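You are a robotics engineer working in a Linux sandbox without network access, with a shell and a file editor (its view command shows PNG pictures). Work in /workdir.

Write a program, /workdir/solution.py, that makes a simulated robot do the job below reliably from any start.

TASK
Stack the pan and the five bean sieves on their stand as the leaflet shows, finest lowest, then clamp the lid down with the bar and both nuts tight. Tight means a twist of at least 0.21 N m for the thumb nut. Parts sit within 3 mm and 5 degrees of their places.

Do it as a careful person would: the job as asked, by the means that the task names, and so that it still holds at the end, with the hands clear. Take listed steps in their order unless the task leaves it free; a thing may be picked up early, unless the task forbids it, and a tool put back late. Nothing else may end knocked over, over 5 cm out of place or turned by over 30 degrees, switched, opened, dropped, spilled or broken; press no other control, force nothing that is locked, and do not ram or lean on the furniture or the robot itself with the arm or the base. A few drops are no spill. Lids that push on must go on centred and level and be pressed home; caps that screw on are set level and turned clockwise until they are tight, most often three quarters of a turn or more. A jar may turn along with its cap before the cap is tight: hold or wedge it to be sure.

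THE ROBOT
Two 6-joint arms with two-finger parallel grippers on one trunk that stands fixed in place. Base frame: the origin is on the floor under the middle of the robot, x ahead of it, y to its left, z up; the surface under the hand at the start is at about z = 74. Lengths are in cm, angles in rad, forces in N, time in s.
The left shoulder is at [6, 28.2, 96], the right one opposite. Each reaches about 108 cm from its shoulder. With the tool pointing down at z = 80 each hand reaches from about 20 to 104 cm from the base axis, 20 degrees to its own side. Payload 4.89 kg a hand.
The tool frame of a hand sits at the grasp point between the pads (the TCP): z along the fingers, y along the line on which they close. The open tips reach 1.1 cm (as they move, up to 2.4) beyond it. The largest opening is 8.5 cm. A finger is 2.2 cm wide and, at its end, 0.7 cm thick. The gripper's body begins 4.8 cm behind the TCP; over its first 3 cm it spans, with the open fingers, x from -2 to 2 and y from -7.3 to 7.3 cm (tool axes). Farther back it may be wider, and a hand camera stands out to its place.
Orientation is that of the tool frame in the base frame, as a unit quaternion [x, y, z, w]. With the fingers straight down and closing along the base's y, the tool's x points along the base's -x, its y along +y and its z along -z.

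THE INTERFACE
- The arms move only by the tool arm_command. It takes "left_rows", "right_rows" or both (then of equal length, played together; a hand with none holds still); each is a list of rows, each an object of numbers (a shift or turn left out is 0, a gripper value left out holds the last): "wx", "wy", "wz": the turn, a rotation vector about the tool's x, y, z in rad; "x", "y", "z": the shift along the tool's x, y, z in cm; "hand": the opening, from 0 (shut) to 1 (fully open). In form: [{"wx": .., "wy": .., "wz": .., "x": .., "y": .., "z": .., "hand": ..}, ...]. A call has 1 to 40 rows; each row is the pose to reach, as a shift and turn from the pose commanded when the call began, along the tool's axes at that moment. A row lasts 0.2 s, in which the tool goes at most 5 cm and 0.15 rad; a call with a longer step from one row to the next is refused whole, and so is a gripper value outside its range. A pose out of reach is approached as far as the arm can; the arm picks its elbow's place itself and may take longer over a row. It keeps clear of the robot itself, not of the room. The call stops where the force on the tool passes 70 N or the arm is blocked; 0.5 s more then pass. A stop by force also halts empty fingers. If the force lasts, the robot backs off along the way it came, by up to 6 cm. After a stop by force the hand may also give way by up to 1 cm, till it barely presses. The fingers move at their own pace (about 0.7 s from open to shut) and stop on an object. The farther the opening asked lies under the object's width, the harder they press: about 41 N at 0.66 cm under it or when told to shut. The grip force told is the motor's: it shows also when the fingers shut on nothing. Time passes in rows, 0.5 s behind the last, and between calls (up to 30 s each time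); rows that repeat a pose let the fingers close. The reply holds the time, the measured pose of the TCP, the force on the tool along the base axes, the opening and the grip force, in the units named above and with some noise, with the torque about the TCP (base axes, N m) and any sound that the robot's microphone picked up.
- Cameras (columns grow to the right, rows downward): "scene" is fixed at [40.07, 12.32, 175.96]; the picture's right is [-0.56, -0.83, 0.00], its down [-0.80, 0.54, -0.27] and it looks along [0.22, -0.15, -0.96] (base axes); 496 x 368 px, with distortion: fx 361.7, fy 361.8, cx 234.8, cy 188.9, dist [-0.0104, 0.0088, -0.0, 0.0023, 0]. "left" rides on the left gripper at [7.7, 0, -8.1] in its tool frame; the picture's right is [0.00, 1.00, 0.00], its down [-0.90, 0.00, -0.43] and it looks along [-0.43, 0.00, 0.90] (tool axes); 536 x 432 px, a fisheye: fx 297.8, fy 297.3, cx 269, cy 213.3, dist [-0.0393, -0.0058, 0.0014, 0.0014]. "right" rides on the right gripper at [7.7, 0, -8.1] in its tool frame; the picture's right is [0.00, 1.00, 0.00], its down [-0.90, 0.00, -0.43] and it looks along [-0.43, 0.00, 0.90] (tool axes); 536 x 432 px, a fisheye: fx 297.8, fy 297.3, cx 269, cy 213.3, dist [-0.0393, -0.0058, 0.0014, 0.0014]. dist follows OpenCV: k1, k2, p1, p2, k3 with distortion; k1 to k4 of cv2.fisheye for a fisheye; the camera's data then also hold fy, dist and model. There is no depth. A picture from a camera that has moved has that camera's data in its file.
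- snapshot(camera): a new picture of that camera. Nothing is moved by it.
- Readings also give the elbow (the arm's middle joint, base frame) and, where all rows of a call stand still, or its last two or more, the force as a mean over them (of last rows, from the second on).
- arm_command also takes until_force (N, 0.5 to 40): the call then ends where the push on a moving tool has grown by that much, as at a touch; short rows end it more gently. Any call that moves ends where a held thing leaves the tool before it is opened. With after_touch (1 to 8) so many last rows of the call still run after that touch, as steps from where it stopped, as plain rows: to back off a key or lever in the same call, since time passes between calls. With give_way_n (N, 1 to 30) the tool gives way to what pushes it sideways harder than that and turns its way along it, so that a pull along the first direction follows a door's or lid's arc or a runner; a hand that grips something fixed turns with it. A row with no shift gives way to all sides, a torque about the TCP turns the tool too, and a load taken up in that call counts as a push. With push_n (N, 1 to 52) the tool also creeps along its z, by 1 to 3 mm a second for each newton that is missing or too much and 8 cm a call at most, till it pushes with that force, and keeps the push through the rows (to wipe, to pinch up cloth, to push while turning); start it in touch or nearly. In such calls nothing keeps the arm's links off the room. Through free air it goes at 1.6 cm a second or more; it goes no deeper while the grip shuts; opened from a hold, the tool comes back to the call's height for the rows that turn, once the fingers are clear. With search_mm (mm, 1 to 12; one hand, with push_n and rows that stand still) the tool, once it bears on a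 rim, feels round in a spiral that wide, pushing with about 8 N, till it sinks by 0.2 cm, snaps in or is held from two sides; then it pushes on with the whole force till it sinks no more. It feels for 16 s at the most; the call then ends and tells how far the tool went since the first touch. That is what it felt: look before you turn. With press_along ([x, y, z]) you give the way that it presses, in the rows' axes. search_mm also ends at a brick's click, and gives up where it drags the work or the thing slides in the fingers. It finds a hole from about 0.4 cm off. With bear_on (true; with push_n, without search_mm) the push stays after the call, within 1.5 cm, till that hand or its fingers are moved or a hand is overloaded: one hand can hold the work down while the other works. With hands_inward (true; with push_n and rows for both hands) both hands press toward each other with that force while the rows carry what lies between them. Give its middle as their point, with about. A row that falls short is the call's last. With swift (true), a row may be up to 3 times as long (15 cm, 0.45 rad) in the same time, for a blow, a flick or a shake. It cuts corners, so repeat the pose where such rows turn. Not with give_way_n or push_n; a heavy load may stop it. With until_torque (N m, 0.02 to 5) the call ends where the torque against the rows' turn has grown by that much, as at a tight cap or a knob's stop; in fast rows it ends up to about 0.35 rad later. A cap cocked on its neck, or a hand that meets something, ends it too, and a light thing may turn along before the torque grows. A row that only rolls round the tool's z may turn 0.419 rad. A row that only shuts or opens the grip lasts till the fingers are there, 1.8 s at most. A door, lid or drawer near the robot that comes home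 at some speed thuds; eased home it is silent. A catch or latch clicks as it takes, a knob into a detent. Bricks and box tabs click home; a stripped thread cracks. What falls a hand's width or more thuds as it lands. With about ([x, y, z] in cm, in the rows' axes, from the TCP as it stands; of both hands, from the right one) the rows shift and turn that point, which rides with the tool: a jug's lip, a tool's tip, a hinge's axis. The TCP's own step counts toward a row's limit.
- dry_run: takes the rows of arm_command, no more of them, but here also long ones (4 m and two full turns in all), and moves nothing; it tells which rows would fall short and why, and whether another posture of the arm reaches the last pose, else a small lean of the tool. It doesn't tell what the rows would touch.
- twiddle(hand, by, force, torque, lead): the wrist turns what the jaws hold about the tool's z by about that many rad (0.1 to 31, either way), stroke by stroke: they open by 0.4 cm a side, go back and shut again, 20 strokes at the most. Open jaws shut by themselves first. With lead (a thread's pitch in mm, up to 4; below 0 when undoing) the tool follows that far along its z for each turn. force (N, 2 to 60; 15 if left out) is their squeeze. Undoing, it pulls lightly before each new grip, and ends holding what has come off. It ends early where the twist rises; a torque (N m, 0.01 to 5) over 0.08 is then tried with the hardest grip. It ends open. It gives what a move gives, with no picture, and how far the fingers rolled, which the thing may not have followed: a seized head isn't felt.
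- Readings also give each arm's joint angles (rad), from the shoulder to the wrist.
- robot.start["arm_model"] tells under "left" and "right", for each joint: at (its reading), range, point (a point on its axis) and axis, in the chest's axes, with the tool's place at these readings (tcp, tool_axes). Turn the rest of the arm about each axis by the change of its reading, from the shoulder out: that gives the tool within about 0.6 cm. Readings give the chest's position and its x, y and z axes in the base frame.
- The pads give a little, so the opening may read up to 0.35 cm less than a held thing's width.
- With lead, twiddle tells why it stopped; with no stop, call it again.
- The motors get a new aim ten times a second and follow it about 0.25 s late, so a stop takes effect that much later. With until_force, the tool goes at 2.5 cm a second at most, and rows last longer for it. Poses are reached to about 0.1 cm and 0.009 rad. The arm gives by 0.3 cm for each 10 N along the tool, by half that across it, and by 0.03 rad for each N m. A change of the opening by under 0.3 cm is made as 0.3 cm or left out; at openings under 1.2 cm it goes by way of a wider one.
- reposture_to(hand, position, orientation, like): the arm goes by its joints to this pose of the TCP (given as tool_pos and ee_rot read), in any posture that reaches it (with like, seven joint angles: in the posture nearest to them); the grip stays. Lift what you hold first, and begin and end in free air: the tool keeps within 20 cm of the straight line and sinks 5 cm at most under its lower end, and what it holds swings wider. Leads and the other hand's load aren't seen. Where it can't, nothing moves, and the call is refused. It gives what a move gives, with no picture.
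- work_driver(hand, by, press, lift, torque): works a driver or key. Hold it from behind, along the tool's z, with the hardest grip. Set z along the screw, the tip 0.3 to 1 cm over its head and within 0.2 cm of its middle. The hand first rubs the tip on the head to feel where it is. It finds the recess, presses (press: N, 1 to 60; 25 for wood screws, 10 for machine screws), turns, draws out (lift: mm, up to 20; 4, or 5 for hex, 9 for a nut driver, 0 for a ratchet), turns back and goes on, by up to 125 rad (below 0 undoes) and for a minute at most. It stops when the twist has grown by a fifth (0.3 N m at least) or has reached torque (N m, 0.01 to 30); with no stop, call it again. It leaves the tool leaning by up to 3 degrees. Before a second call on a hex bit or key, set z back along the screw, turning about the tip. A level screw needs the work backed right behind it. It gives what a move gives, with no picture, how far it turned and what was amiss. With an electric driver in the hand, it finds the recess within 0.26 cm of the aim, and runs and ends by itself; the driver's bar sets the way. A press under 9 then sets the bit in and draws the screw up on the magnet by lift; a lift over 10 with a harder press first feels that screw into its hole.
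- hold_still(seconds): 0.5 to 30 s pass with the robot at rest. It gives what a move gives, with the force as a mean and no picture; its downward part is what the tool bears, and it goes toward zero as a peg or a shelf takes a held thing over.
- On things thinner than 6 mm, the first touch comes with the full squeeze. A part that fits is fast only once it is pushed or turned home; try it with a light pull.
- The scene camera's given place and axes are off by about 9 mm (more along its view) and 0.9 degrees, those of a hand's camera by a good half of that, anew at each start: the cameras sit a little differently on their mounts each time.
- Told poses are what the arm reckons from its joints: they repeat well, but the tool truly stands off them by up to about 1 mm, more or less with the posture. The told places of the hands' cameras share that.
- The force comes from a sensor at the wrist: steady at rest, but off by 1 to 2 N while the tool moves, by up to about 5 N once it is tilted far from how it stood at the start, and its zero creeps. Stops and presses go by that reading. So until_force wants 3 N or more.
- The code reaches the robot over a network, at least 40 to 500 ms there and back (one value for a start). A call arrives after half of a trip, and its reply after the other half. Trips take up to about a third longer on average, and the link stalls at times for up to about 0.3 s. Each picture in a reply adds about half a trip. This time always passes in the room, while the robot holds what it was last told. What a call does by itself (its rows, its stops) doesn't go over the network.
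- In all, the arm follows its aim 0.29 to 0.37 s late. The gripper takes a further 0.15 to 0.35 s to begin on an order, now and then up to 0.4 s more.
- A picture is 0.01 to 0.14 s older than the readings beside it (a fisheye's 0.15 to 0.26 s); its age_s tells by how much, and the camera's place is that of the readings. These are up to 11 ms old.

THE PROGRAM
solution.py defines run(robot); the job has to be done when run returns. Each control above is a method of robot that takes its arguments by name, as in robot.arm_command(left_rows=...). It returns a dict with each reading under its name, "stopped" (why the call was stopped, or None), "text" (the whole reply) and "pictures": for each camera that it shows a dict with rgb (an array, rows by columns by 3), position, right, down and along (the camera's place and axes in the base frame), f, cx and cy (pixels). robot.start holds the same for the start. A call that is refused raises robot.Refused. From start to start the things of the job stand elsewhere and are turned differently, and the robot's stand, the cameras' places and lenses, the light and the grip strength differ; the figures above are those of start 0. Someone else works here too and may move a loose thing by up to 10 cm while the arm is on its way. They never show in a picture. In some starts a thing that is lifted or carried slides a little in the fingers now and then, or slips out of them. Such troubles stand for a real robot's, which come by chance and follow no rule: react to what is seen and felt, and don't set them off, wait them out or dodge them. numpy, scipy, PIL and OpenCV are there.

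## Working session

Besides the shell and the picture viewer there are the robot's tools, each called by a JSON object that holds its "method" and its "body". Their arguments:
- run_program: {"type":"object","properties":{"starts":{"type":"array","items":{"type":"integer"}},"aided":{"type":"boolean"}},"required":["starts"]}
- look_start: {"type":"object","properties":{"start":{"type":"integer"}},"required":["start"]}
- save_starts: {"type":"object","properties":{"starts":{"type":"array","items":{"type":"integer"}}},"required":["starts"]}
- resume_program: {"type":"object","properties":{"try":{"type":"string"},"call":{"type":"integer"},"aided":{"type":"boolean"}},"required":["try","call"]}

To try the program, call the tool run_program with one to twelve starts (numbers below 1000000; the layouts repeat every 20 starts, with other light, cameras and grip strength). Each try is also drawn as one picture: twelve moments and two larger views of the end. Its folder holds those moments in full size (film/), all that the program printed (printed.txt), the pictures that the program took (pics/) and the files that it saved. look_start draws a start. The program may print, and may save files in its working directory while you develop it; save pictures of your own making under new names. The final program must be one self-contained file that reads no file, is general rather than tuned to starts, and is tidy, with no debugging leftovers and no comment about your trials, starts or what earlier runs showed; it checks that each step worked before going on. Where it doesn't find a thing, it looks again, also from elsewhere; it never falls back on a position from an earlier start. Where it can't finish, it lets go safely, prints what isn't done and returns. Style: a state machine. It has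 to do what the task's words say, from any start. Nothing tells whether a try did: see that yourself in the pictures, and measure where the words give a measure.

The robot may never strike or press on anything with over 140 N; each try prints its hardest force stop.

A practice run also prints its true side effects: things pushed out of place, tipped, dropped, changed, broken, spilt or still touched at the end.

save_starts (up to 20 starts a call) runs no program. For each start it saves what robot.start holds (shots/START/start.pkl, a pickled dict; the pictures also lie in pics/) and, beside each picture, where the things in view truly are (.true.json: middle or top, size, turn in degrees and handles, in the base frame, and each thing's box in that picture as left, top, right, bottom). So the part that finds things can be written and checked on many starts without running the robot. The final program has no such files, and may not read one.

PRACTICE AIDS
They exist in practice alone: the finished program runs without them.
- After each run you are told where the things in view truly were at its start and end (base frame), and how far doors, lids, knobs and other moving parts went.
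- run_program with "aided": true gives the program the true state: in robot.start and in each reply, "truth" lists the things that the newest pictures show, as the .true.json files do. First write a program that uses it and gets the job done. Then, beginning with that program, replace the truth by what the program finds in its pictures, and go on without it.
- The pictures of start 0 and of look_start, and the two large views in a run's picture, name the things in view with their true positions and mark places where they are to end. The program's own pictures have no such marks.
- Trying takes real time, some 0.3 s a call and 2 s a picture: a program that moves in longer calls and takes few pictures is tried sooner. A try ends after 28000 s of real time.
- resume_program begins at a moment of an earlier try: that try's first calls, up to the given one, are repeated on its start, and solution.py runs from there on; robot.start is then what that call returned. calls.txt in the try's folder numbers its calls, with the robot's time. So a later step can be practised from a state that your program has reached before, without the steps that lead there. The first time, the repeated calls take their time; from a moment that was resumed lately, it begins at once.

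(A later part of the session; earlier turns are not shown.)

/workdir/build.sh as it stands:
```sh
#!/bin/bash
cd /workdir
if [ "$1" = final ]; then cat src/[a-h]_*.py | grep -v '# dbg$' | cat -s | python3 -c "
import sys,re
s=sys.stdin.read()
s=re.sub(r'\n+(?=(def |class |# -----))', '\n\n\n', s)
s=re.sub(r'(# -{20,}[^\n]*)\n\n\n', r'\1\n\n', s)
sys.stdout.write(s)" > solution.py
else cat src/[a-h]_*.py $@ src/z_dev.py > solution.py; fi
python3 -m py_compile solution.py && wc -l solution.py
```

```bash
cd /workdir; head -70 runs/027*/printed.txt | cut -c1-170
```

```text
== start_thread first nut right t 423.4 call 242
== run_down first nut right t 423.4 call 242
  T [([69.5, -4.9, 94.7], 90.0), ([69.5, 2.6, 96.6], 26.0)] 98.56 2.8
      stroke 5.60 8.20 [69.48  2.56] [-0.5  0.1 -0.1] [-0.1 -0.5  0.1] 0.03 2.92
  T [([69.5, -4.9, 94.7], 90.0), ([69.5, 2.6, 96.5], 66.0)] 98.45 2.801
      stroke 5.60 13.80 [69.5   2.57] [-0.3  0.1 -0.1] [0.4 0.5 2.6] 0.03 2.96
  T [([69.5, -4.9, 94.7], 90.0), ([69.5, 2.6, 96.4], 104.0)] 98.32 2.803
      stroke 5.60 19.40 [69.48  2.57] [0.3 0.4 0.4] [-0.5  0.5 -0.4] 0.04 3.0
  T [([69.5, -4.9, 94.7], 90.0), ([69.5, 2.6, 96.2], 148.0)] 98.2 2.805
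      stroke 5.60 25.00 [69.47  2.57] [-0.4  0.2 -0.3] [-0.8  0.2 -0.6] 0.03 2.92
  T [([69.5, -4.9, 94.7], 90.0), ([69.5, 2.6, 96.1], -173.0)] 98.1 2.8
      stroke 5.60 30.60 [69.46  2.57] [-0.3  0.2 -0.4] [-0.7  0.2 -0.2] 0.03 2.96
  T [([69.5, -4.9, 94.7], 90.0), ([69.5, 2.6, 96.1], 8.0)] 97.97 1.6
      stroke 4.40 35.00 [69.51  2.55] [-0.2  0.1  0.3] [ 1.8 -0.8 -0.7] 0.13 2.89
== feel_nut first nut right t 510.7 call 260
  T [([69.5, -4.9, 94.7], 90.0), ([69.5, 2.6, 96.1], 8.0)] 98.0 -2.801
   [264 t=519.3 stopped in row 4 (right hand): the torque grew by the amount asked; the commanded pose is ]
      felt True -2.787 -0.24 [-0.1  1.3 -0.7]
== free_bar first nut right t 519.3 call 264
  L [([69.5, -5.0, 85.1], -90.0), ([69.4, -4.9, 94.7], 90.0), ([69.5, 2.6, 96.1], 156.0)]
      bedded again [ 0.05  0.   -0.08] [-0.8  0.1  4.2] 3.41
  L [([69.5, -5.0, 85.1], -90.0), ([69.5, -4.9, 94.6], 90.0), ([69.5, 2.6, 96.1], 156.0)]
== run_down first nut right t 544.3 call 276
  T [([69.5, -4.9, 94.6], 90.0), ([69.5, 2.6, 96.0], -73.0)] 97.98 1.206
      stroke 4.00 35.00 [69.43  2.6 ] [-0.1  0.3  0.1] [-3.1  2.1  0.8] 0.03 3.0
== feel_nut first nut right t 555.2 call 280
  T [([69.5, -4.9, 94.6], 90.0), ([69.5, 2.6, 96.0], -73.0)] 98.06 -2.798
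      felt False -1.799 0.04 [-0.2 -0.1 -0.4]
  L [([69.5, -5.0, 85.1], -90.0), ([69.5, -4.9, 94.6], 90.0), ([69.5, 2.6, 96.0], -130.0)]
== approach first nut right t 571.3 call 287
      find second nut 0.89 (59.35 -38.81 74.00 t 0.0 0.0 y 0.0)
      grasp right (59.35 -38.81 76.80 t 0.0 0.0 y 180.0) cost 5.2 moved 0.07 gap 18.15 lift False
== take second nut right t 578.5 call 290
      grip 3.0 [-0.02  0.1   0.63] (59.32 -38.83 76.80 t -0.1 0.1 y -180.0)
== lift second nut right t 584.8 call 293
      in hand second nut (-0.12 0.10 2.80 t 0.1 0.1 y 180.0) 0.99 | loose (-0.11 0.11 2.78 t 0.4 -0.5 y 180.0) 0.97 
== sight second nut right t 588.1 call 296
      in hand second nut (-0.13 0.10 2.80 t 0.1 0.1 y 180.0) 0.91 | loose (-0.16 0.11 2.82 t 0.4 -0.3 y 180.0) 0.93 
      stand (69.40 -4.94 74.00 t 0.0 0.0 y 90.0) None
      mark rod (69.38 -12.55 96.30 t 0.0 0.0 y 89.7) 0.8387096774193549 off [-0.01  0.04  0.  ]
== lower second nut right t 593.7 call 299
      in hand second nut (-0.13 0.10 2.80 t 0.1 0.1 y 180.0) 0.87 | loose (-0.13 0.11 2.79 t 0.2 -0.5 y 180.0) 0.88 
   [304 t=600.9 stopped in row 7 (right hand): the force on the tool changed by as much as was asked; the ]
      touched True short 0.05 [0.06 0.03] [ 0.  -0.2  0.4]
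== mount_nut second nut right t 600.9 call 304
      pushed 2.6 [ 69.54 -12.53  98.66] [-1.3 -0.3  5.1] 0.03
      pull 0.0 [-0.11  0.26 -7.65] 3.0
== start_thread second nut right t 609.1 call 307
== run_down second nut right t 609.1 call 307
  T [([69.5, -4.9, 94.6], 90.0), ([69.5, 2.6, 96.0], -130.0), ([69.5, -12.6, 96.6], 130.0)] 98.48 2.806
      stroke 5.60 8.20 [ 69.5  -12.62] [-0.2  0.1 -0.1] [-0.5 -0.4  0. ] 0.03 2.96
  T [([69.5, -4.9, 94.6], 90.0), ([69.5, 2.6, 96.0], -130.0), ([69.5, -12.6, 96.5], 169.0)] 98.4 2.806
      stroke 5.60 13.80 [ 69.5  -12.63] [-0.4  0.1 -0.2] [-0.4 -0.3 -0.5] 0.03 2.89
  T [([69.5, -4.9, 94.6], 90.0), ([69.5, 2.6, 96.0], -130.0), ([69.5, -12.6, 96.3], -152.0)] 98.33 2.806
      stroke 5.60 19.40 [ 69.52 -12.62] [-0.9 -0.2 -0.3] [-0.3  0.  -0.4] 0.02 3.0
  T [([69.5, -4.9, 94.6], 90.0), ([69.5, 2.6, 96.0], -130.0), ([69.5, -12.6, 96.2], -112.0)] 98.18 2.8
      stroke 5.60 25.00 [ 69.5  -12.63] [-0.3  0.3 -0.4] [-0.8  0.1  0. ] 0.02 3.0
  T [([69.5, -4.9, 94.6], 90.0), ([69.5, 2.6, 96.0], -130.0), ([69.5, -12.6, 96.1], -73.0)] 98.13 2.806
      stroke 5.60 30.60 [ 69.46 -12.56] [ 0.  -0.1  0.4] [-1.6  2.5 -0.3] 0.03 2.89
  T [([69.5, -4.9, 94.6], 90.0), ([69.5, 2.6, 96.0], -130.0), ([69.5, -12.6, 96.0], 36.0)] 97.95 1.595
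      stroke 4.40 35.00 [ 69.45 -12.55] [-0.2  0.2 -0.1] [-0.7  0.6  0. ] 0.0 2.96
== feel_nut second nut right t 666.4 call 325
  T [([69.5, -4.9, 94.6], 90.0), ([69.5, 2.6, 96.0], -130.0), ([69.5, -12.6, 96.0], 36.0)] 97.98 -2.8
      felt False -1.799 0.03 [ 1.2 -3.3 -0.1]
== tighten second nut right t 678.9 call 329
  T [([69.5, -4.9, 94.6], 90.0), ([69.5, 2.6, 96.0], -130.0), ([69.5, -12.6, 96.0], -20.0)] 98.0 -2.794
      twist aim 0.36 rise 0.36 roll -1.40 twist 0.05 zero -0.01 0 [-0.3  0.3 -1.8] 2.92
      twist aim 0.36 rise 0.31 roll 0.00 twist 0.16 zero -0.01 0 [-1.2  0.1 -2.2] 2.92
   [335 t=708.3 stopped in row 23 (right hand): the torque grew by the amount asked; the commanded pose is]
      twist aim 0.36 rise 0.20 roll 0.79 twist -0.03 zero -0.01 1 [-1.2 -0.2 -0.1] 2.92
```

```bash
cd /workdir; rm -rf src_v5; cp -r src src_v5; cat src/t_drop.py; cat src/b_model.py
```

```text
# test only: let parts go on their way, to see how they land and whether they are found again
import random as _random
def _tell(job):
    t = job.arm.robot.snapshot(camera='scene')['truth']; t = t['things'] if isinstance(t, dict) else t
    name = {'pan': 'catch pan', 'lid': 'sieve lid', 'bar': 'clamp bar'}.get(job.part.name, 'thumb nut' if job.part.kind == 'nut' else job.part.name + ' sieve')
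    print('TRUTH', [(x['centre'], x['tilt']) for x in t if name in x['name']])
_sight0, _survey0 = Job.sight, Job.survey
def _sight(self):
    arm = self.arm
    if not self.todo.get(self.part):
        return _sight0(self)
    k = self.todo[self.part].pop(); self.attempts[self.part] = 0
    self.goal = self.seat(self.part); release = self.delivery()
    trace = arm.trace(arm.route(arm.within_reach(raised(release, TRAVEL - release[2, 3]))), 3.5)
    k = min(k, len(trace) - 5)
    rows = arm.rows(trace)[:k + 3]
    for r in rows[k - 2:]: r['hand'] = (GIRTH[self.part.kind] + 0.9) / 8.5
    print('DROP', self.part.name, 'from', fmt(self.part.pose), 'row', k, 'at', trace[k][:3].round(1), 'stand', fmt(self.stand.pose))
    arm.send(rows); arm.rest(1.5); self.let_go(); self.rise()
    if self.part.kind == 'nut': self.park(arm)
    _tell(self)
    raise Trouble('dropped')
def _survey(self):
    nxt = _survey0(self)
    _random.seed(int(self.stand.pose[0, 3] * 70))
    R = _random.randint
    self.todo = {p: [R(8, 14)] for p in [self.layers[0], self.layers[-1], *_random.sample(self.layers[1:-1], 2)]}
    self.todo[self.bar] = [R(5, 12)]
    for p in self.nuts: self.todo[p] = [R(4, 12), R(4, 12)]
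    return nxt
def _run_down(self):
    self.leave_nut()
    return self.finish if len(self.threads) == 2 else self.approach
Job.sight, Job.survey, Job.run_down = _sight, _survey, _run_down
# ---------------------------------------------------------------- the parts

BRIGHT = np.ones(3) / 3
ANY = np.zeros(3)


def tint(hue):
    """Weights on red, green and blue that answer to a hue and not to grey."""
    return np.cos(np.radians(hue - np.array([0, 120, 240]))) * 2 / 3


class Solid:
    """An upright cylinder (one half size) or box (two), or a hole of that form.

    `tone` is the colour measure that falls from inside to outside of its edges, None if these are not used.
    """

    def __init__(self, half, low, high, tone=None, x=0.0, hole=False, bevel=0.0, ledge=0.0, sides=False, spacing=0.4):
        self.half, self.round = np.broadcast_to(half, 2), np.isscalar(half)
        self.low, self.high, self.middle = low, high, np.array([x, 0.0, 0.0])
        self.tone, self.hole, self.bevel, self.ledge, self.sides = tone, hole, bevel, ledge, sides
        if self.round:
            count = max(16, int(2 * np.pi * half / spacing))
            self.outward = direction(np.arange(count) * 2 * np.pi / count)
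            self.rim = self.middle + half * self.outward
        else:
            rims, normals = [], []
            for k in range(4):
                steps = np.arange(-1, 1, spacing / half[1 - k % 2])[1:] * (half[1 - k % 2] - bevel)
                normal, along = direction(k * np.pi / 2), direction((k + 1) * np.pi / 2)
                rims.append(self.middle + half[k % 2] * normal + np.outer(steps, along))
                normals.append(np.tile(normal, (len(steps), 1)))
            self.rim, self.outward = np.vstack(rims), np.vstack(normals)
        if hole:
            self.outward = -self.outward

    def edges(self, eye):
        """Points of its outline as seen from the eye, with their tangents and the way out of the material."""
        facing = np.sum((eye - self.rim) * self.outward, 1) > 0
        upper, lower = np.flatnonzero(facing != (eye[2] > self.high)), np.flatnonzero(facing)
        index, top = np.r_[upper, lower], np.arange(len(upper) + len(lower)) < len(upper)
        outward, along = self.outward[index], np.cross(UP, self.outward[index])
        points = self.rim[index] + np.where(top[:, None], self.high * UP, self.low * UP + self.ledge * outward)
        outward = outward + np.outer(np.where(top, 1, -1), UP)
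        if self.bevel:
            normal = unit(np.cross(along, points - eye))
            points += self.bevel * (normal * np.sign(np.sum(normal * outward, 1))[:, None] - outward)
        if self.hole:
            share = (np.where(top, self.low, self.high) - eye[2]) / (points[:, 2] - eye[2])
            through = eye + share[:, None] * (points - eye) - self.middle
            keep = np.hypot(through[:, 0], through[:, 1]) < self.half[0] + 0.02 - self.ledge * top
            points, along, outward = points[keep], along[keep], outward[keep]
        if self.sides:
            heights = np.outer(np.arange(self.low + 0.2, self.high - 0.1, 0.4), UP)
            for side in np.outer((1, -1), unit(np.cross(UP, eye - self.middle))):
                points = np.vstack([points, self.middle + self.half[0] * side + heights])
                along = np.vstack([along, np.tile(UP, (len(heights), 1))])
                outward = np.vstack([outward, np.tile(side, (len(heights), 1))])
        return points, along, outward

    def hides(self, eye, points, margin):
        """Which points lie behind it, seen from the eye."""
        start, ray = eye - self.middle, points - eye + 1e-9
        lower = np.r_[-self.half, self.low] - margin
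        upper = np.r_[self.half, self.high] + margin
        a, b = (lower - start) / ray, (upper - start) / ray
        enter, leave = np.minimum(a, b).max(1), np.maximum(a, b).min(1)
        if self.round:
            square = np.sum(ray[:, :2] ** 2, 1)
            nearest = -(ray[:, :2] @ start[:2]) / square
            chord = np.sqrt(np.maximum(nearest ** 2 - (start[:2] @ start[:2] - upper[0] ** 2) / square, 0))
            enter, leave = np.maximum(enter, nearest - chord), np.minimum(leave, nearest + chord)
        return np.maximum(enter, 0) < np.minimum(leave, 1)

    def distance(self, points):
        """How far points are from it, taking it to reach down to the table."""
        flat = np.abs((points - self.middle)[:, :2])
        beside = np.linalg.norm(flat, axis=1, keepdims=True) - self.half[0] if self.round else flat - self.half
        gaps = np.column_stack([beside, points[:, 2] - self.high])
        return np.linalg.norm(np.maximum(gaps, 0), axis=1) + np.minimum(gaps.max(1), 0)


class Part:
    """A thing of the job: what it looks like, and where it was last seen."""

    def __init__(self, name, kind, solids, hue=None):
        self.name, self.kind, self.solids, self.hue = name, kind, solids, hue
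        self.round = solids[0].round
        self.pose = None

    def edges(self, eye):
        found = []
        for solid in self.solids:
            if solid.tone is not None:
                points, along, outward = solid.edges(eye)
                keep = np.ones(len(points), bool)
                for other in self.solids:
                    if other is not solid and other.high > solid.high and not other.hole:
                        keep &= ~other.hides(eye, points + (0.25, 0.25, 0) * outward, 0.02)
                found.append(np.hstack([points, along, outward, np.tile(solid.tone, (len(points), 1))])[keep])
        return np.hsplit(np.vstack(found), 4)


def gap_to(points, parts):
    """The least distance from the points to the parts."""
    return min(solid.distance(carry(inverse(part.pose), points)).min() for part in parts
               for solid in part.solids if not solid.hole and solid.high - solid.low > 0.1)


RING, WALL, PITCH, SPIGOT = 5.35, 0.35, 2.8, 0.8
PLATE, ROD, ROD_TOP = 2.0, 7.6, 22.3
NUT, NUT_HEIGHT, BAR_HEIGHT, LID_TOP = 1.46, 1.6, 1.2, 1.25
BAR_SEAT = PLATE + 6 * PITCH + LID_TOP - 0.05
SIEVES = {"blue": 222, "green": 124, "yellow": 47, "orange": 23, "red": 1}      # finest first; hue
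BRASS = 42


def circle(radius, height, tone=ANY, hole=False, spacing=0.4):
    return Solid(radius, height - 0.001, height, tone, hole=hole, spacing=spacing)


def sieve(name, hue):
    top = SPIGOT + PITCH
    return Part(name, "ring", [Solid(RING, SPIGOT, top, tint(hue)),
                               Solid(RING - WALL, 1.0, top + 0.03, tint(hue), hole=True, ledge=0.3)], hue)


def pan():
    top = SPIGOT + PITCH
    return Part("pan", "ring", [Solid(RING, SPIGOT, top, ANY), circle(RING - 0.04, top),
                                Solid(RING - WALL, 1.0, top, ANY, hole=True), circle(RING - WALL, top, hole=True)])


def lid():
    return Part("lid", "lid", [Solid(RING, SPIGOT, LID_TOP), circle(RING, LID_TOP),
                               Solid(0.84, LID_TOP, 3.3, -BRIGHT, sides=True, spacing=0.2)])


def bar():
    holes = [Solid(radius, 0.05, BAR_HEIGHT, -BRIGHT, x, hole=True)
             for radius, x in ((0.5, -ROD), (1.05, 0), (0.5, ROD))]
    return Part("bar", "bar", [Solid((9.2, 1.7), 0, BAR_HEIGHT, -BRIGHT, bevel=0.05, spacing=0.3), *holes])


def nut(name):
    return Part(name, "nut", [Solid(NUT, 0.4, NUT_HEIGHT, tint(BRASS), spacing=0.3),
                              circle(NUT, NUT_HEIGHT, spacing=0.3), circle(0.42, NUT_HEIGHT, BRIGHT, hole=True)])


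class FallenNut(Part):
    """A nut on its foot, its back or its side; `lie` is the nut's own frame in the upright frame of this."""

    FOOT = frame()
    OVER = frame(NUT_HEIGHT * UP, (0, np.pi, 0))
    SIDE = frame((-1.05, 0, NUT), (0, np.pi / 2, 0))

    def __init__(self, lie):
        def disc_and_collar(disc, collar):
            return [Solid(NUT, *disc, ANY, sides=True, spacing=0.3), Solid(0.8, *collar, ANY, sides=True, spacing=0.25),
                    circle(0.42, NUT_HEIGHT, BRIGHT, hole=True)]

        super().__init__("nut", "nut", disc_and_collar((0.5, NUT_HEIGHT), (0, 0.5)))
        self.underside = Part("nut", "nut", disc_and_collar((0, 1.1), (1.1, NUT_HEIGHT)))
        self.lie, self.round = lie, lie is not self.SIDE

    def edges(self, eye):
        sees_top = carry(inverse(self.lie), eye)[2] > NUT_HEIGHT / 2
        face, place = (self, self.lie) if sees_top else (self.underside, self.lie @ self.OVER)
        points, along, outward, tone = Part.edges(face, carry(inverse(place), eye))
        return carry(place, points), along @ place[:3, :3].T, outward @ place[:3, :3].T, tone


def stand():
    solids = [Solid((9.8, 6.6), 0.4, PLATE, -BRIGHT, bevel=0.25)]
    for x in (-ROD, ROD):
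        solids += [Solid(0.8, PLATE, PLATE + 0.8, ANY, x), Solid(0.4, PLATE + 0.8, ROD_TOP, ANY, x, sides=True)]
    return Part("stand", "stand", solids)


def rod_tip():
    return Part("rod", "rod", [Solid(0.4, -1.1, 0, BRIGHT, bevel=0.05, sides=True, spacing=0.1)])


def hand_solids(width):
    """The gripper as boxes, each with its frame in the tool's."""
    solids = [(frame(), Solid((2.0, 4.0), -9.0, -4.8))]
    for side in (-1, 1):
        for near, far, depth, low, high in ((0, 0.7, 1.1, -1.4, 2.4), (0.3, 1.5, 1.35, -3.0, 1.3),
                                            (0.2, 7.3 - width / 2, 2.0, -9.0, -2.2)):
            solids.append((frame((0, side * (width + near + far) / 2, 0)), Solid((depth, (far - near) / 2), low, high)))
    return solids
```

```bash
cd /workdir; cat src/c_vision.py
```

```text
# ---------------------------------------------------------------- seeing

class View:
    """A picture from a hand's fisheye camera, with its colours taken relative to the table's."""

    def __init__(self, picture, arm):
        self.arm, self.hand = arm, arm.pose.copy()
        axes = Rotation.from_matrix(np.column_stack([picture["right"], picture["down"], picture["along"]]))
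        self.told = frame(picture["position"], axes.as_rotvec())
        self.focus = np.array([picture["f"], picture["fy"]])
        self.centre = np.array([picture["cx"], picture["cy"]])
        self.lens = np.r_[np.ravel(picture["dist"])[3::-1], 1.0]
        self.fingers = [(self.hand @ place, solid) for place, solid in hand_solids(arm.width)]
        pixels = picture["rgb"][:260:3, 40:-40:3].reshape(-1, 3).astype(float)
        level = pixels.mean(1)
        plain = (np.ptp(pixels, axis=1) < 0.35 * level) & (level > np.percentile(level, 35)) & (pixels.max(1) < 250)
        self.white = np.median(pixels[plain if plain.any() else slice(None)], axis=0)
        self.image = (picture["rgb"] / self.white).astype(np.float32)

    @property
    def camera(self):
        return self.told @ frame(self.arm.mount[:3], self.arm.mount[3:])

    def project(self, points):
        q = carry(inverse(self.camera), points)
        radius = np.hypot(q[..., 0], q[..., 1]) + 1e-9
        angle = np.minimum(np.arctan2(radius, q[..., 2]), 1.5)
        return q[..., :2] * (angle * np.polyval(self.lens, angle ** 2) / radius)[..., None] * self.focus + self.centre

    def shows(self, points, others=()):
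        """Which points are in the picture and hidden neither by the fingers nor by the other parts."""
        pixels, eye = self.project(points), self.camera[:3, 3]
        seen = np.all((pixels > 3) & (pixels < np.array(self.image.shape[1::-1]) - 4), 1)
        seen &= np.linalg.norm((pixels - self.centre) / self.focus, axis=1) < 0.95
        for pose, solid in self.fingers + [(part.pose, solid) for part in others for solid in part.solids]:
            if not solid.hole:
                back = inverse(pose)
                seen &= ~solid.hides(carry(back, eye), carry(back, points + 0.4 * unit(eye - points)), 0.12)
        return seen

    def sample(self, pixels):
        pixels = pixels.astype(np.float32)
        return cv2.remap(self.image, pixels[..., 0], pixels[..., 1], cv2.INTER_CUBIC, borderMode=cv2.BORDER_REPLICATE)


class Outline:
    """The edges that a part at a supposed pose has in one view, and the contrast across each of them."""

    STEP = 0.5

    def __init__(self, view, part, pose, others=(), reach=0.0):
        self.view, self.part, self.pose = view, part, pose
        points, along, outward, tone = part.edges(carry(inverse(pose), view.camera[:3, 3]))
        seen = view.shows(carry(pose, points), others)
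        self.count, self.share = int(seen.sum()), seen.mean()
        if self.count < 8:
            self.count = 0
            return
        self.points, tone = carry(pose, points[seen]), tone[seen]
        self.pixels = view.project(self.points)
        slope = np.stack([view.project(self.points + 0.01 * axis) - self.pixels for axis in np.eye(3)], -1) / 0.01
        along = unit(np.einsum("nij,nj->ni", slope, along[seen] @ pose[:3, :3].T))
        self.normal = along[:, ::-1] * (1, -1)
        self.normal *= np.sign(np.einsum("ni,nij,nj->n", self.normal, slope, outward[seen] @ pose[:3, :3].T))[:, None]
        self.gain = np.einsum("ni,nij->nj", self.normal, slope)
        self.half = int((reach * np.linalg.norm(self.gain, axis=1).max() + 4) / self.STEP)
        across = np.arange(-self.half - 1, self.half + 2) * self.STEP
        line = self.pixels[:, None] + self.normal[:, None] * across[:, None]
        self.colours = sum(view.sample(line + k * along[:, None]) for k in (-1, 0, 1)) / 3
        fall = self.colours[:, :-2] - self.colours[:, 2:]
        self.contrast = np.where(tone.any(1)[:, None], np.maximum(np.einsum("nkc,nc->nk", fall, tone), 0),
                                 np.linalg.norm(fall, axis=2) / np.sqrt(3))

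    def motion(self, pose):
        """Pixels by which each edge moves per shift and turn of the given frame, along its own axes."""
        return np.hstack([self.gain @ pose[:3, :3], np.cross(self.points - pose[:3, 3], self.gain) @ pose[:3, :3]])

    def score(self, moves):
        """How much contrast the edges meet after each of several moves (edges by moves, in pixels)."""
        index = np.clip(np.rint(moves / self.STEP).astype(int) + self.half, 0, 2 * self.half)
        return np.take_along_axis(self.contrast / (self.contrast + 0.05), index, 1).sum(0)

    def offsets(self, window):
        """How far off the picture has each edge, in pixels, and how strong it is there."""
        c, rows = self.contrast, np.arange(self.count)
        across = (np.arange(c.shape[1]) - self.half) * self.STEP
        peak = np.zeros_like(c)
        peak[:, 1:-1] = c[:, 1:-1] * ((c[:, 1:-1] >= c[:, :-2]) & (c[:, 1:-1] > c[:, 2:]))
        peak *= (np.abs(across) <= window) / (1 + (across / window) ** 2)
        best = np.clip(peak.argmax(1), 1, c.shape[1] - 2)
        before, top, after = c[rows, best - 1], c[rows, best], c[rows, best + 1]
        between = np.clip(0.5 * (before - after) / np.minimum(before - 2 * top + after, -1e-6), -0.5, 0.5)
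        return across[best] + between * self.STEP, top * (peak.max(1) > 0)

    def weights(self, window):
        offsets, strength = self.offsets(window)
        return offsets, strength ** 2 / (strength ** 2 + 0.07 ** 2) / (1 + (offsets / (0.35 * window)) ** 2)

    def match(self):
        """Share of the edges that the picture has where they should be."""
        if not self.count:
            return 0.0
        offsets, strength = self.offsets(2.5)
        limit = max(1.0, 0.07 * np.median(np.linalg.norm(self.gain, axis=1)))
        return np.mean((strength > 0.03) & (np.abs(offsets) < limit))


def moved(pose, twist):
    return pose @ frame(twist[:3], twist[3:])


def outlines(views, part, pose, others, reach=0.0):
    return [line for line in (Outline(view, part, pose, others, reach) for view in views) if line.count]


def slide(views, part, pose, others, reach):
    """The pose, moved level by up to `reach` to where the part's edges meet most contrast."""
    lines = outlines(views, part, pose, others, 1.5 * reach)
    steps = np.linspace(-reach, reach, 15)
    turns = [0.0] if part.round else np.linspace(-reach, reach, 9) / 14
    twists = np.array([(x, y, 0, 0, 0, turn) for x in steps for y in steps for turn in turns])
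    if not lines:
        return pose
    return moved(pose, twists[np.argmax(sum(line.score(line.motion(pose) @ twists.T) for line in lines))])


def settle(views, part, pose, others, freedom, windows=(2.5, 2.0, 1.5, 1.5)):
    """Least squares on the edges; `freedom` is how far each shift and turn may be expected to go."""
    freedom, total = np.asarray(freedom, float), np.zeros(6)
    for window in windows:
        normal, right = np.eye(6), -total / (freedom + 1e-9)
        for line in outlines(views, part, pose, others):
            offsets, weights = line.weights(window)
            motion = line.motion(pose) * freedom
            normal += 0.3 * motion.T @ (motion * weights[:, None])
            right += 0.3 * motion.T @ (offsets * weights)
        twist = np.linalg.solve(normal, right) * freedom
        pose, total = moved(pose, twist), total + twist
    return pose


def level_freedom(part):
    return np.array([2, 2, 0, 0, 0, 0 if part.round else 0.2])


def fit(views, part, pose, others=(), reach=0.6):
    """The pose of a part that stands level near the given pose."""
    while reach > 0.15:
        pose, reach = slide(views, part, pose, others, reach), reach / 2.5
    return settle(views, part, pose, others, level_freedom(part))


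def calibrate(arm, views, parts, others):
    """Find how the camera really sits on the hand, from several views of the same parts.

    Returns the poses of the parts as this arm sees them.
    """
    poses = [part.pose for part in parts]
    own = {(i, view): fit([view], part, part.pose, others(part), 1.2) for i, part in enumerate(parts) for view in views}
    spread = np.r_[0.5, 0.5, 0.7, 0.012, 0.012, 0.012, np.concatenate([level_freedom(part) for part in parts]), 0.5]
    for window in (3, 3, 3, 2.5, 2, 1.5, 1.5, 1.5):
        normal, right = np.eye(len(spread)), np.zeros(len(spread))
        right[:6] = -arm.mount / spread[:6]
        for i, part in enumerate(parts):
            for view in views:
                line = Outline(view, part, own.get((i, view), poses[i]), others(part))
                if line.share < 0.4 or not line.count or (window < 3 and line.match() < 0.4):
                    continue
                offsets, weights = line.weights(window)
                if own:
                    there = carry(poses[i] @ inverse(line.pose), line.points)
                    gap = np.sum((line.points - there) * line.gain, 1)
                    offsets, weights = offsets + gap, weights * (line.match() > 0.4) / (1 + np.mean(gap ** 2) / 25)
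                motion = np.zeros((line.count, len(spread)))
                motion[:, :6] = -line.motion(view.camera)
                motion[:, 6 * i + 6:6 * i + 12] = line.motion(poses[i])
                motion[:, -1] = 1
                motion *= spread
                normal += 0.1 * motion.T @ (motion * weights[:, None])
                right += 0.1 * motion.T @ (offsets * weights)
        step = np.linalg.solve(normal, right) * spread
        arm.mount = arm.mount + step[:6]
        poses = [moved(pose, twist) for pose, twist in zip(poses, step[6:-1].reshape(-1, 6))]
        own = {}
    return poses


def ramp(value, none, full):
    return np.clip((value - none) / (full - none), 0, 1)


def blurred(image, size):
    return cv2.GaussianBlur(image, (0, 0), size)


class Plan:
    """A view redrawn as a map of the level at some height, for finding parts by colour and form."""

    CELL, MARGIN = 0.3, 12.0

    def __init__(self, view, height, area, others=()):
        xs, ys = (np.arange(low - self.MARGIN, high + self.MARGIN, self.CELL) for low, high in area)
        self.points = np.stack([*np.meshgrid(xs, ys), np.full((len(ys), len(xs)), height)], -1)
        coarse = self.points[1::3, 1::3]
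        shown = view.shows(coarse.reshape(-1, 3), others).reshape(coarse.shape[:2]).astype(np.float32)
        self.shown = (cv2.resize(shown, (len(xs), len(ys))) > 0.9).astype(np.float32)
        self.image = np.maximum(view.sample(view.project(self.points)), 1e-3)
        self.hue, self.vivid, self.light = cv2.split(cv2.cvtColor(self.image, cv2.COLOR_RGB2HSV))
        reach = np.arange(-40, 41) * self.CELL
        self.x, self.y = np.meshgrid(reach, reach)

    def coloured(self, hue, vivid=0.3, spread=11):
        off = np.abs((self.hue - hue + 180) % 360 - 180)
        return ramp(off, spread + 3, spread - 3) * ramp(self.vivid, 0.65 * vivid, vivid)

    def plain(self):
        return ramp(self.vivid, 0.25, 0.15) * ramp(self.light, 0.45, 0.6)

    def black(self):
        return ramp(self.light, 0.45, 0.33) * ramp(self.vivid, 0.4, 0.3)

    def mean(self, values, zone, least=0.5):
        """The mean over a zone laid round each cell, zero where too little of the zone is seen."""
        rows, columns = (np.flatnonzero(zone.any(axis)) for axis in (1, 0))
        zone = zone[rows[0]:rows[-1] + 1, columns[0]:columns[-1] + 1].astype(np.float32) / zone.sum()
        total, seen = (cv2.filter2D(a, -1, zone, borderType=cv2.BORDER_CONSTANT)
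                       for a in (np.float32(values) * self.shown, self.shown))
        return total / np.maximum(seen, least)

    def band(self, inner, outer):
        radius = np.hypot(self.x, self.y)
        return (radius >= inner) & (radius <= outer)

    def oblong(self, half, yaw):
        c, s = np.cos(yaw), np.sin(yaw)
        return (np.abs(c * self.x + s * self.y) <= half[0]) & (np.abs(c * self.y - s * self.x) <= half[1])

    def roundness(self, radii):
        """How much of a circle's edge runs round each cell."""
        smooth = blurred(np.log(self.light), 0.7)
        down, right = (g * cv2.erode(self.shown, np.ones((5, 5))) for g in np.gradient(smooth))
        total = np.zeros_like(smooth)
        for c, s, _ in direction(np.arange(16) * np.pi / 16):
            across, along = np.abs(right * c + down * s), np.abs(down * c - right * s)
            edge = np.float32(np.maximum(across - 2 * along, 0) / (across + 0.02))
            for side in (-1, 1):
                total += np.max([np.roll(edge, np.rint(side * r * np.array([s, c]) / self.CELL).astype(int), (0, 1))
                                 for r in radii], axis=0)
        return total / 32

    def likeness(self, part):
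        """For each cell, how like the part it looks there, and at which yaw."""
        if not part.round:
            half = part.solids[0].half
            body = self.black() if part.kind == "bar" else self.coloured(210, 0.1, 25) * ramp(self.vivid, 0.35, 0.25)
            yaws = np.arange(0, np.pi, 0.1 if part.kind == "bar" else 0.16)
            scores = np.array([self.mean(body, self.oblong(half, yaw), 0.7) -
                               self.mean(body, self.oblong(half + 2, yaw) & ~self.oblong(half + 0.6, yaw))
                               for yaw in yaws])
            return scores.max(0), yaws[scores.argmax(0)]
        if part.kind == "nut":
            shine = ramp(self.light / np.maximum(blurred(self.light, 8), 1e-3), 1.12, 1.3)
            body = np.maximum(self.coloured(BRASS, 0.35), shine)
            score = self.mean(body, self.band(0.5, 1.4), 0.8) - 1.5 * self.mean(body, self.band(2.3, 3.0))
        elif part.kind == "lid":
            score = self.mean(self.black(), self.band(0, 0.7), 0.8) * self.mean(self.plain(), self.band(2.2, 4.2)) ** 3
        elif part.hue is None:
            floor, knob = self.mean(self.plain(), self.band(0, 5.0)), self.mean(self.black(), self.band(0, 3))
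            score = 1.5 * self.roundness((RING - WALL, RING)) * floor ** 4 * (1 - 15 * knob)
        else:
            body = self.coloured(part.hue, 0.27, 11 if part.hue < 90 else 18)
            score = (1.3 * self.mean(body, self.band(4.6, 5.6)) - self.mean(body, self.band(0, 2.5))
                     - self.mean(body, self.band(7.5, 8.5)))
        return score, 0 * score

    def candidates(self, part, count=3, least=0.3):
        score, yaws = self.likeness(part)
        edge = int(self.MARGIN / self.CELL)
        score = score[edge:-edge, edge:-edge].copy()
        points, yaws = self.points[edge:-edge, edge:-edge], yaws[edge:-edge, edge:-edge]
        found = []
        while len(found) < count and score.max() > least:
            best = np.unravel_index(score.argmax(), score.shape)
            found.append((score[best], upright(*points[best][:2], TABLE, yaws[best])))
            score[np.linalg.norm(points - points[best], axis=-1) < max(part.solids[0].half)] = 0
        return found


def sightings(view, part, area, others=()):
    """Where a part like this stands on the table within the area, as (certainty, pose)."""
    height = TABLE + {"ring": 2.4 if part.hue is not None else 3.6, "lid": 2.3}.get(part.kind, 1.2)
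    found = []
    for likeness, pose in Plan(view, height, area, others).candidates(part):
        pose = fit([view], part, pose, others, 0.6 if part.kind == "nut" else 1.2)
        loose = settle([view], part, pose, others, level_freedom(part) + (0, 0, 0.7, 0, 0, 0))
        line = Outline(view, part, pose if view.arm.calibrated else loose, others)
        free = all(other.solids[0].distance(carry(inverse(other.pose), pose[None, :3, 3] + UP))[0]
                   > min(part.solids[0].half) - 1 for other in others)
        if line.share > 0.45 and line.match() > 0.5 and free:
            found.append((min(likeness, 0.8) * line.match() * line.share ** 0.5, pose))
    return found


def agreement(views, part, pose, others):
    """How well the views bear a pose out, or None if they hardly show the place."""
    lines = [line for line in outlines(views, part, pose, others) if line.share > 0.3]
    return np.average([line.match() for line in lines], weights=[line.count for line in lines]) if lines else None


def proof(view, part, pose, others):
    """How well a view shows a part on the stack. A sieve's rim is like the lid's, so the black knob has to show too."""
    if part.kind == "lid":
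        knob = part.solids[-1]
        top = carry(pose, 0.6 * knob.rim + knob.high * UP)
        if np.percentile(view.sample(view.project(top[None])), 80) > 0.35:
            return 0.0
    return agreement([view], part, pose, others) or 0.0


def match(view, part, pose, others=()):
    return Outline(view, part, pose, others).match()


def best_of(view, part, trials, others, reach):
    """The best pose, free to tilt and rise, that can be reached from several trial poses."""
    trials = [slide([view], part, trial, others, reach) for trial in trials]
    trials.sort(key=lambda trial: -match(view, part, trial, others))
    freedom = (0.5, 0.5, 0.5, 0.1, 0.1, 0 if part.round else 0.03)
    poses = [settle([view], part, trial, others, freedom, (4, 3, 2, 1.5, 1.5)) for trial in trials[:3]]
    return max(poses, key=lambda pose: match(view, part, pose, others))


def propped(view, part, area, others):
    """Where a fallen sieve, pan or lid lies partly or wholly on other things, as (certainty, pose)."""
    eye, middle, height = view.camera[:3, 3], (SPIGOT + part.solids[0].high) / 2, TABLE + 4.5
    leans = [np.zeros(3), *(tilt * way for tilt in (0.2, 0.4, 0.6) for way in direction(np.arange(8) * np.pi / 4))]
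    guesses = [(0.4, [part.pose])] if part.pose is not None and part.pose[2, 3] < height else []
    for likeness, seen in Plan(view, height, area).candidates(part, 2, 0.2):
        ray, trials = (np.r_[seen[:2, 3], height] - eye) / (height - eye[2]), []
        for lean in leans:
            about = backed(frame(turn=lean), middle)
            rise = -carry(about, part.solids[0].rim)[:, 2].min()
            trials += [shifted(about, eye + ray * (base + rise - eye[2])) for base in (TABLE, TABLE + PLATE)]
        guesses.append((likeness, trials))
    found = []
    for likeness, trials in guesses:
        pose = best_of(view, part, trials, others, 1.0)
        line = Outline(view, part, pose, others)
        level = tilt_of(pose) < 0.07 and pose[2, 3] < TABLE + 0.8
        another = any(np.linalg.norm((pose - other.pose)[:3, 3]) < 1.5 for other in others)
        print('        propped %.2f' % likeness, fmt(pose), '%.2f %.2f' % (line.share, line.match()))  # dbg
        if line.share > 0.45 and line.match() > 0.6 and not (level or another):
            found.append((min(likeness + 0.2, 0.8) * line.match() * line.share ** 0.5, pose))
    return found


def way_up(view, place, others):
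    """How a nut lies near a place: the outline that finds the most edges there, and the nut's pose by it."""
    foot, back, side = map(FallenNut, (FallenNut.FOOT, FallenNut.OVER, FallenNut.SIDE))
    ways = [(foot, 0.0), (back, 0.0), *((side, k * np.pi / 8) for k in range(16))]
    lines = [Outline(view, model, fit([view], model, upright(*place, yaw), others), others) for model, yaw in ways]
    line = max(lines, key=lambda line: line.count * (line.match() - 0.25))
    print('        way up', fmt(line.pose), '%.2f' % line.share, ' '.join('%.0f' % (l.count * (l.match() - .25)) for l in lines))  # dbg
    return line, line.pose @ line.part.lie


def toppled(view, part, area, others):
    """Where a fallen nut lies on the table or on the stand's plate, any way up, as (certainty, pose)."""
    found = []
    for base in (TABLE, TABLE + PLATE):
        for likeness, seen in Plan(view, base + 1.2, area, others).candidates(part, 2, 0.25):
            place = np.r_[seen[:2, 3], base]
            if (gap_to(place[None] - 0.1 * UP, others) < 0) != (base > TABLE):
                continue
            line, pose = way_up(view, place, others)
            if line.share > 0.5 and line.match() > 0.55:
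                found.append((min(likeness + 0.2, 0.8) * line.match() * line.share ** 0.5, pose))
    return found


def fallen_sightings(view, part, area, others):
    if part.kind == "nut":
        return toppled(view, part, area, others)
    return sightings(view, part, area, others) + (propped(view, part, area, others) if part.round else [])


def in_hand(view, part, expected):
    """Where a held part lies in the tool's frame, or None if it is not seen there."""
    def slipped(sink, angle=0.0):
        pads = frame((0, 0, 1.5))
        return view.hand @ pads @ frame(sink * UP, (0, angle, 0)) @ inverse(pads) @ expected

    firm = settle([view], part, slide([view], part, slipped(0), (), 0.3), (),
                  (0.3, 0.3, 0.02, 0.003, 0.003, 0 if part.round else 0.03))
    loose = best_of(view, part, [slipped(sink) for sink in (0, 0.3, 0.6, 0.9, 1.2)], (), 0.4)
    if match(view, part, loose) < 0.75:
        trials = [slipped(sink, angle) for sink in (0, 0.4, 0.8) for angle in np.arange(-0.42, 0.43, 0.07)]
        loose = best_of(view, part, [loose, *trials], (), 0.7)
    gain, change = match(view, part, loose) - match(view, part, firm), inverse(firm) @ loose
    clear = part.kind != "nut" and (change[2, 3] < -0.15 or tilt_of(change) > 0.03)
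    pose = loose if gain > (0.02 if clear else 0.12) else firm
    print('      in hand', part.name, fmt(inverse(view.hand) @ firm), '%.2f' % match(view, part, firm), '| loose', fmt(inverse(view.hand) @ loose), '%.2f' % match(view, part, loose), 'LOOSE' if pose is loose else '')  # dbg
    return inverse(view.hand) @ pose if match(view, part, pose) > 0.45 else None


def fmt(pose):  # dbg
    return '(%.2f %.2f %.2f t %.1f %.1f y %.1f)' % (*pose[:3, 3], *np.degrees(pose[:2, 2]), np.degrees(yaw_of(pose)))  # dbg
```

```bash
cd /workdir; ./build.sh src/t_drop.py
```

```text
1749 solution.py
```

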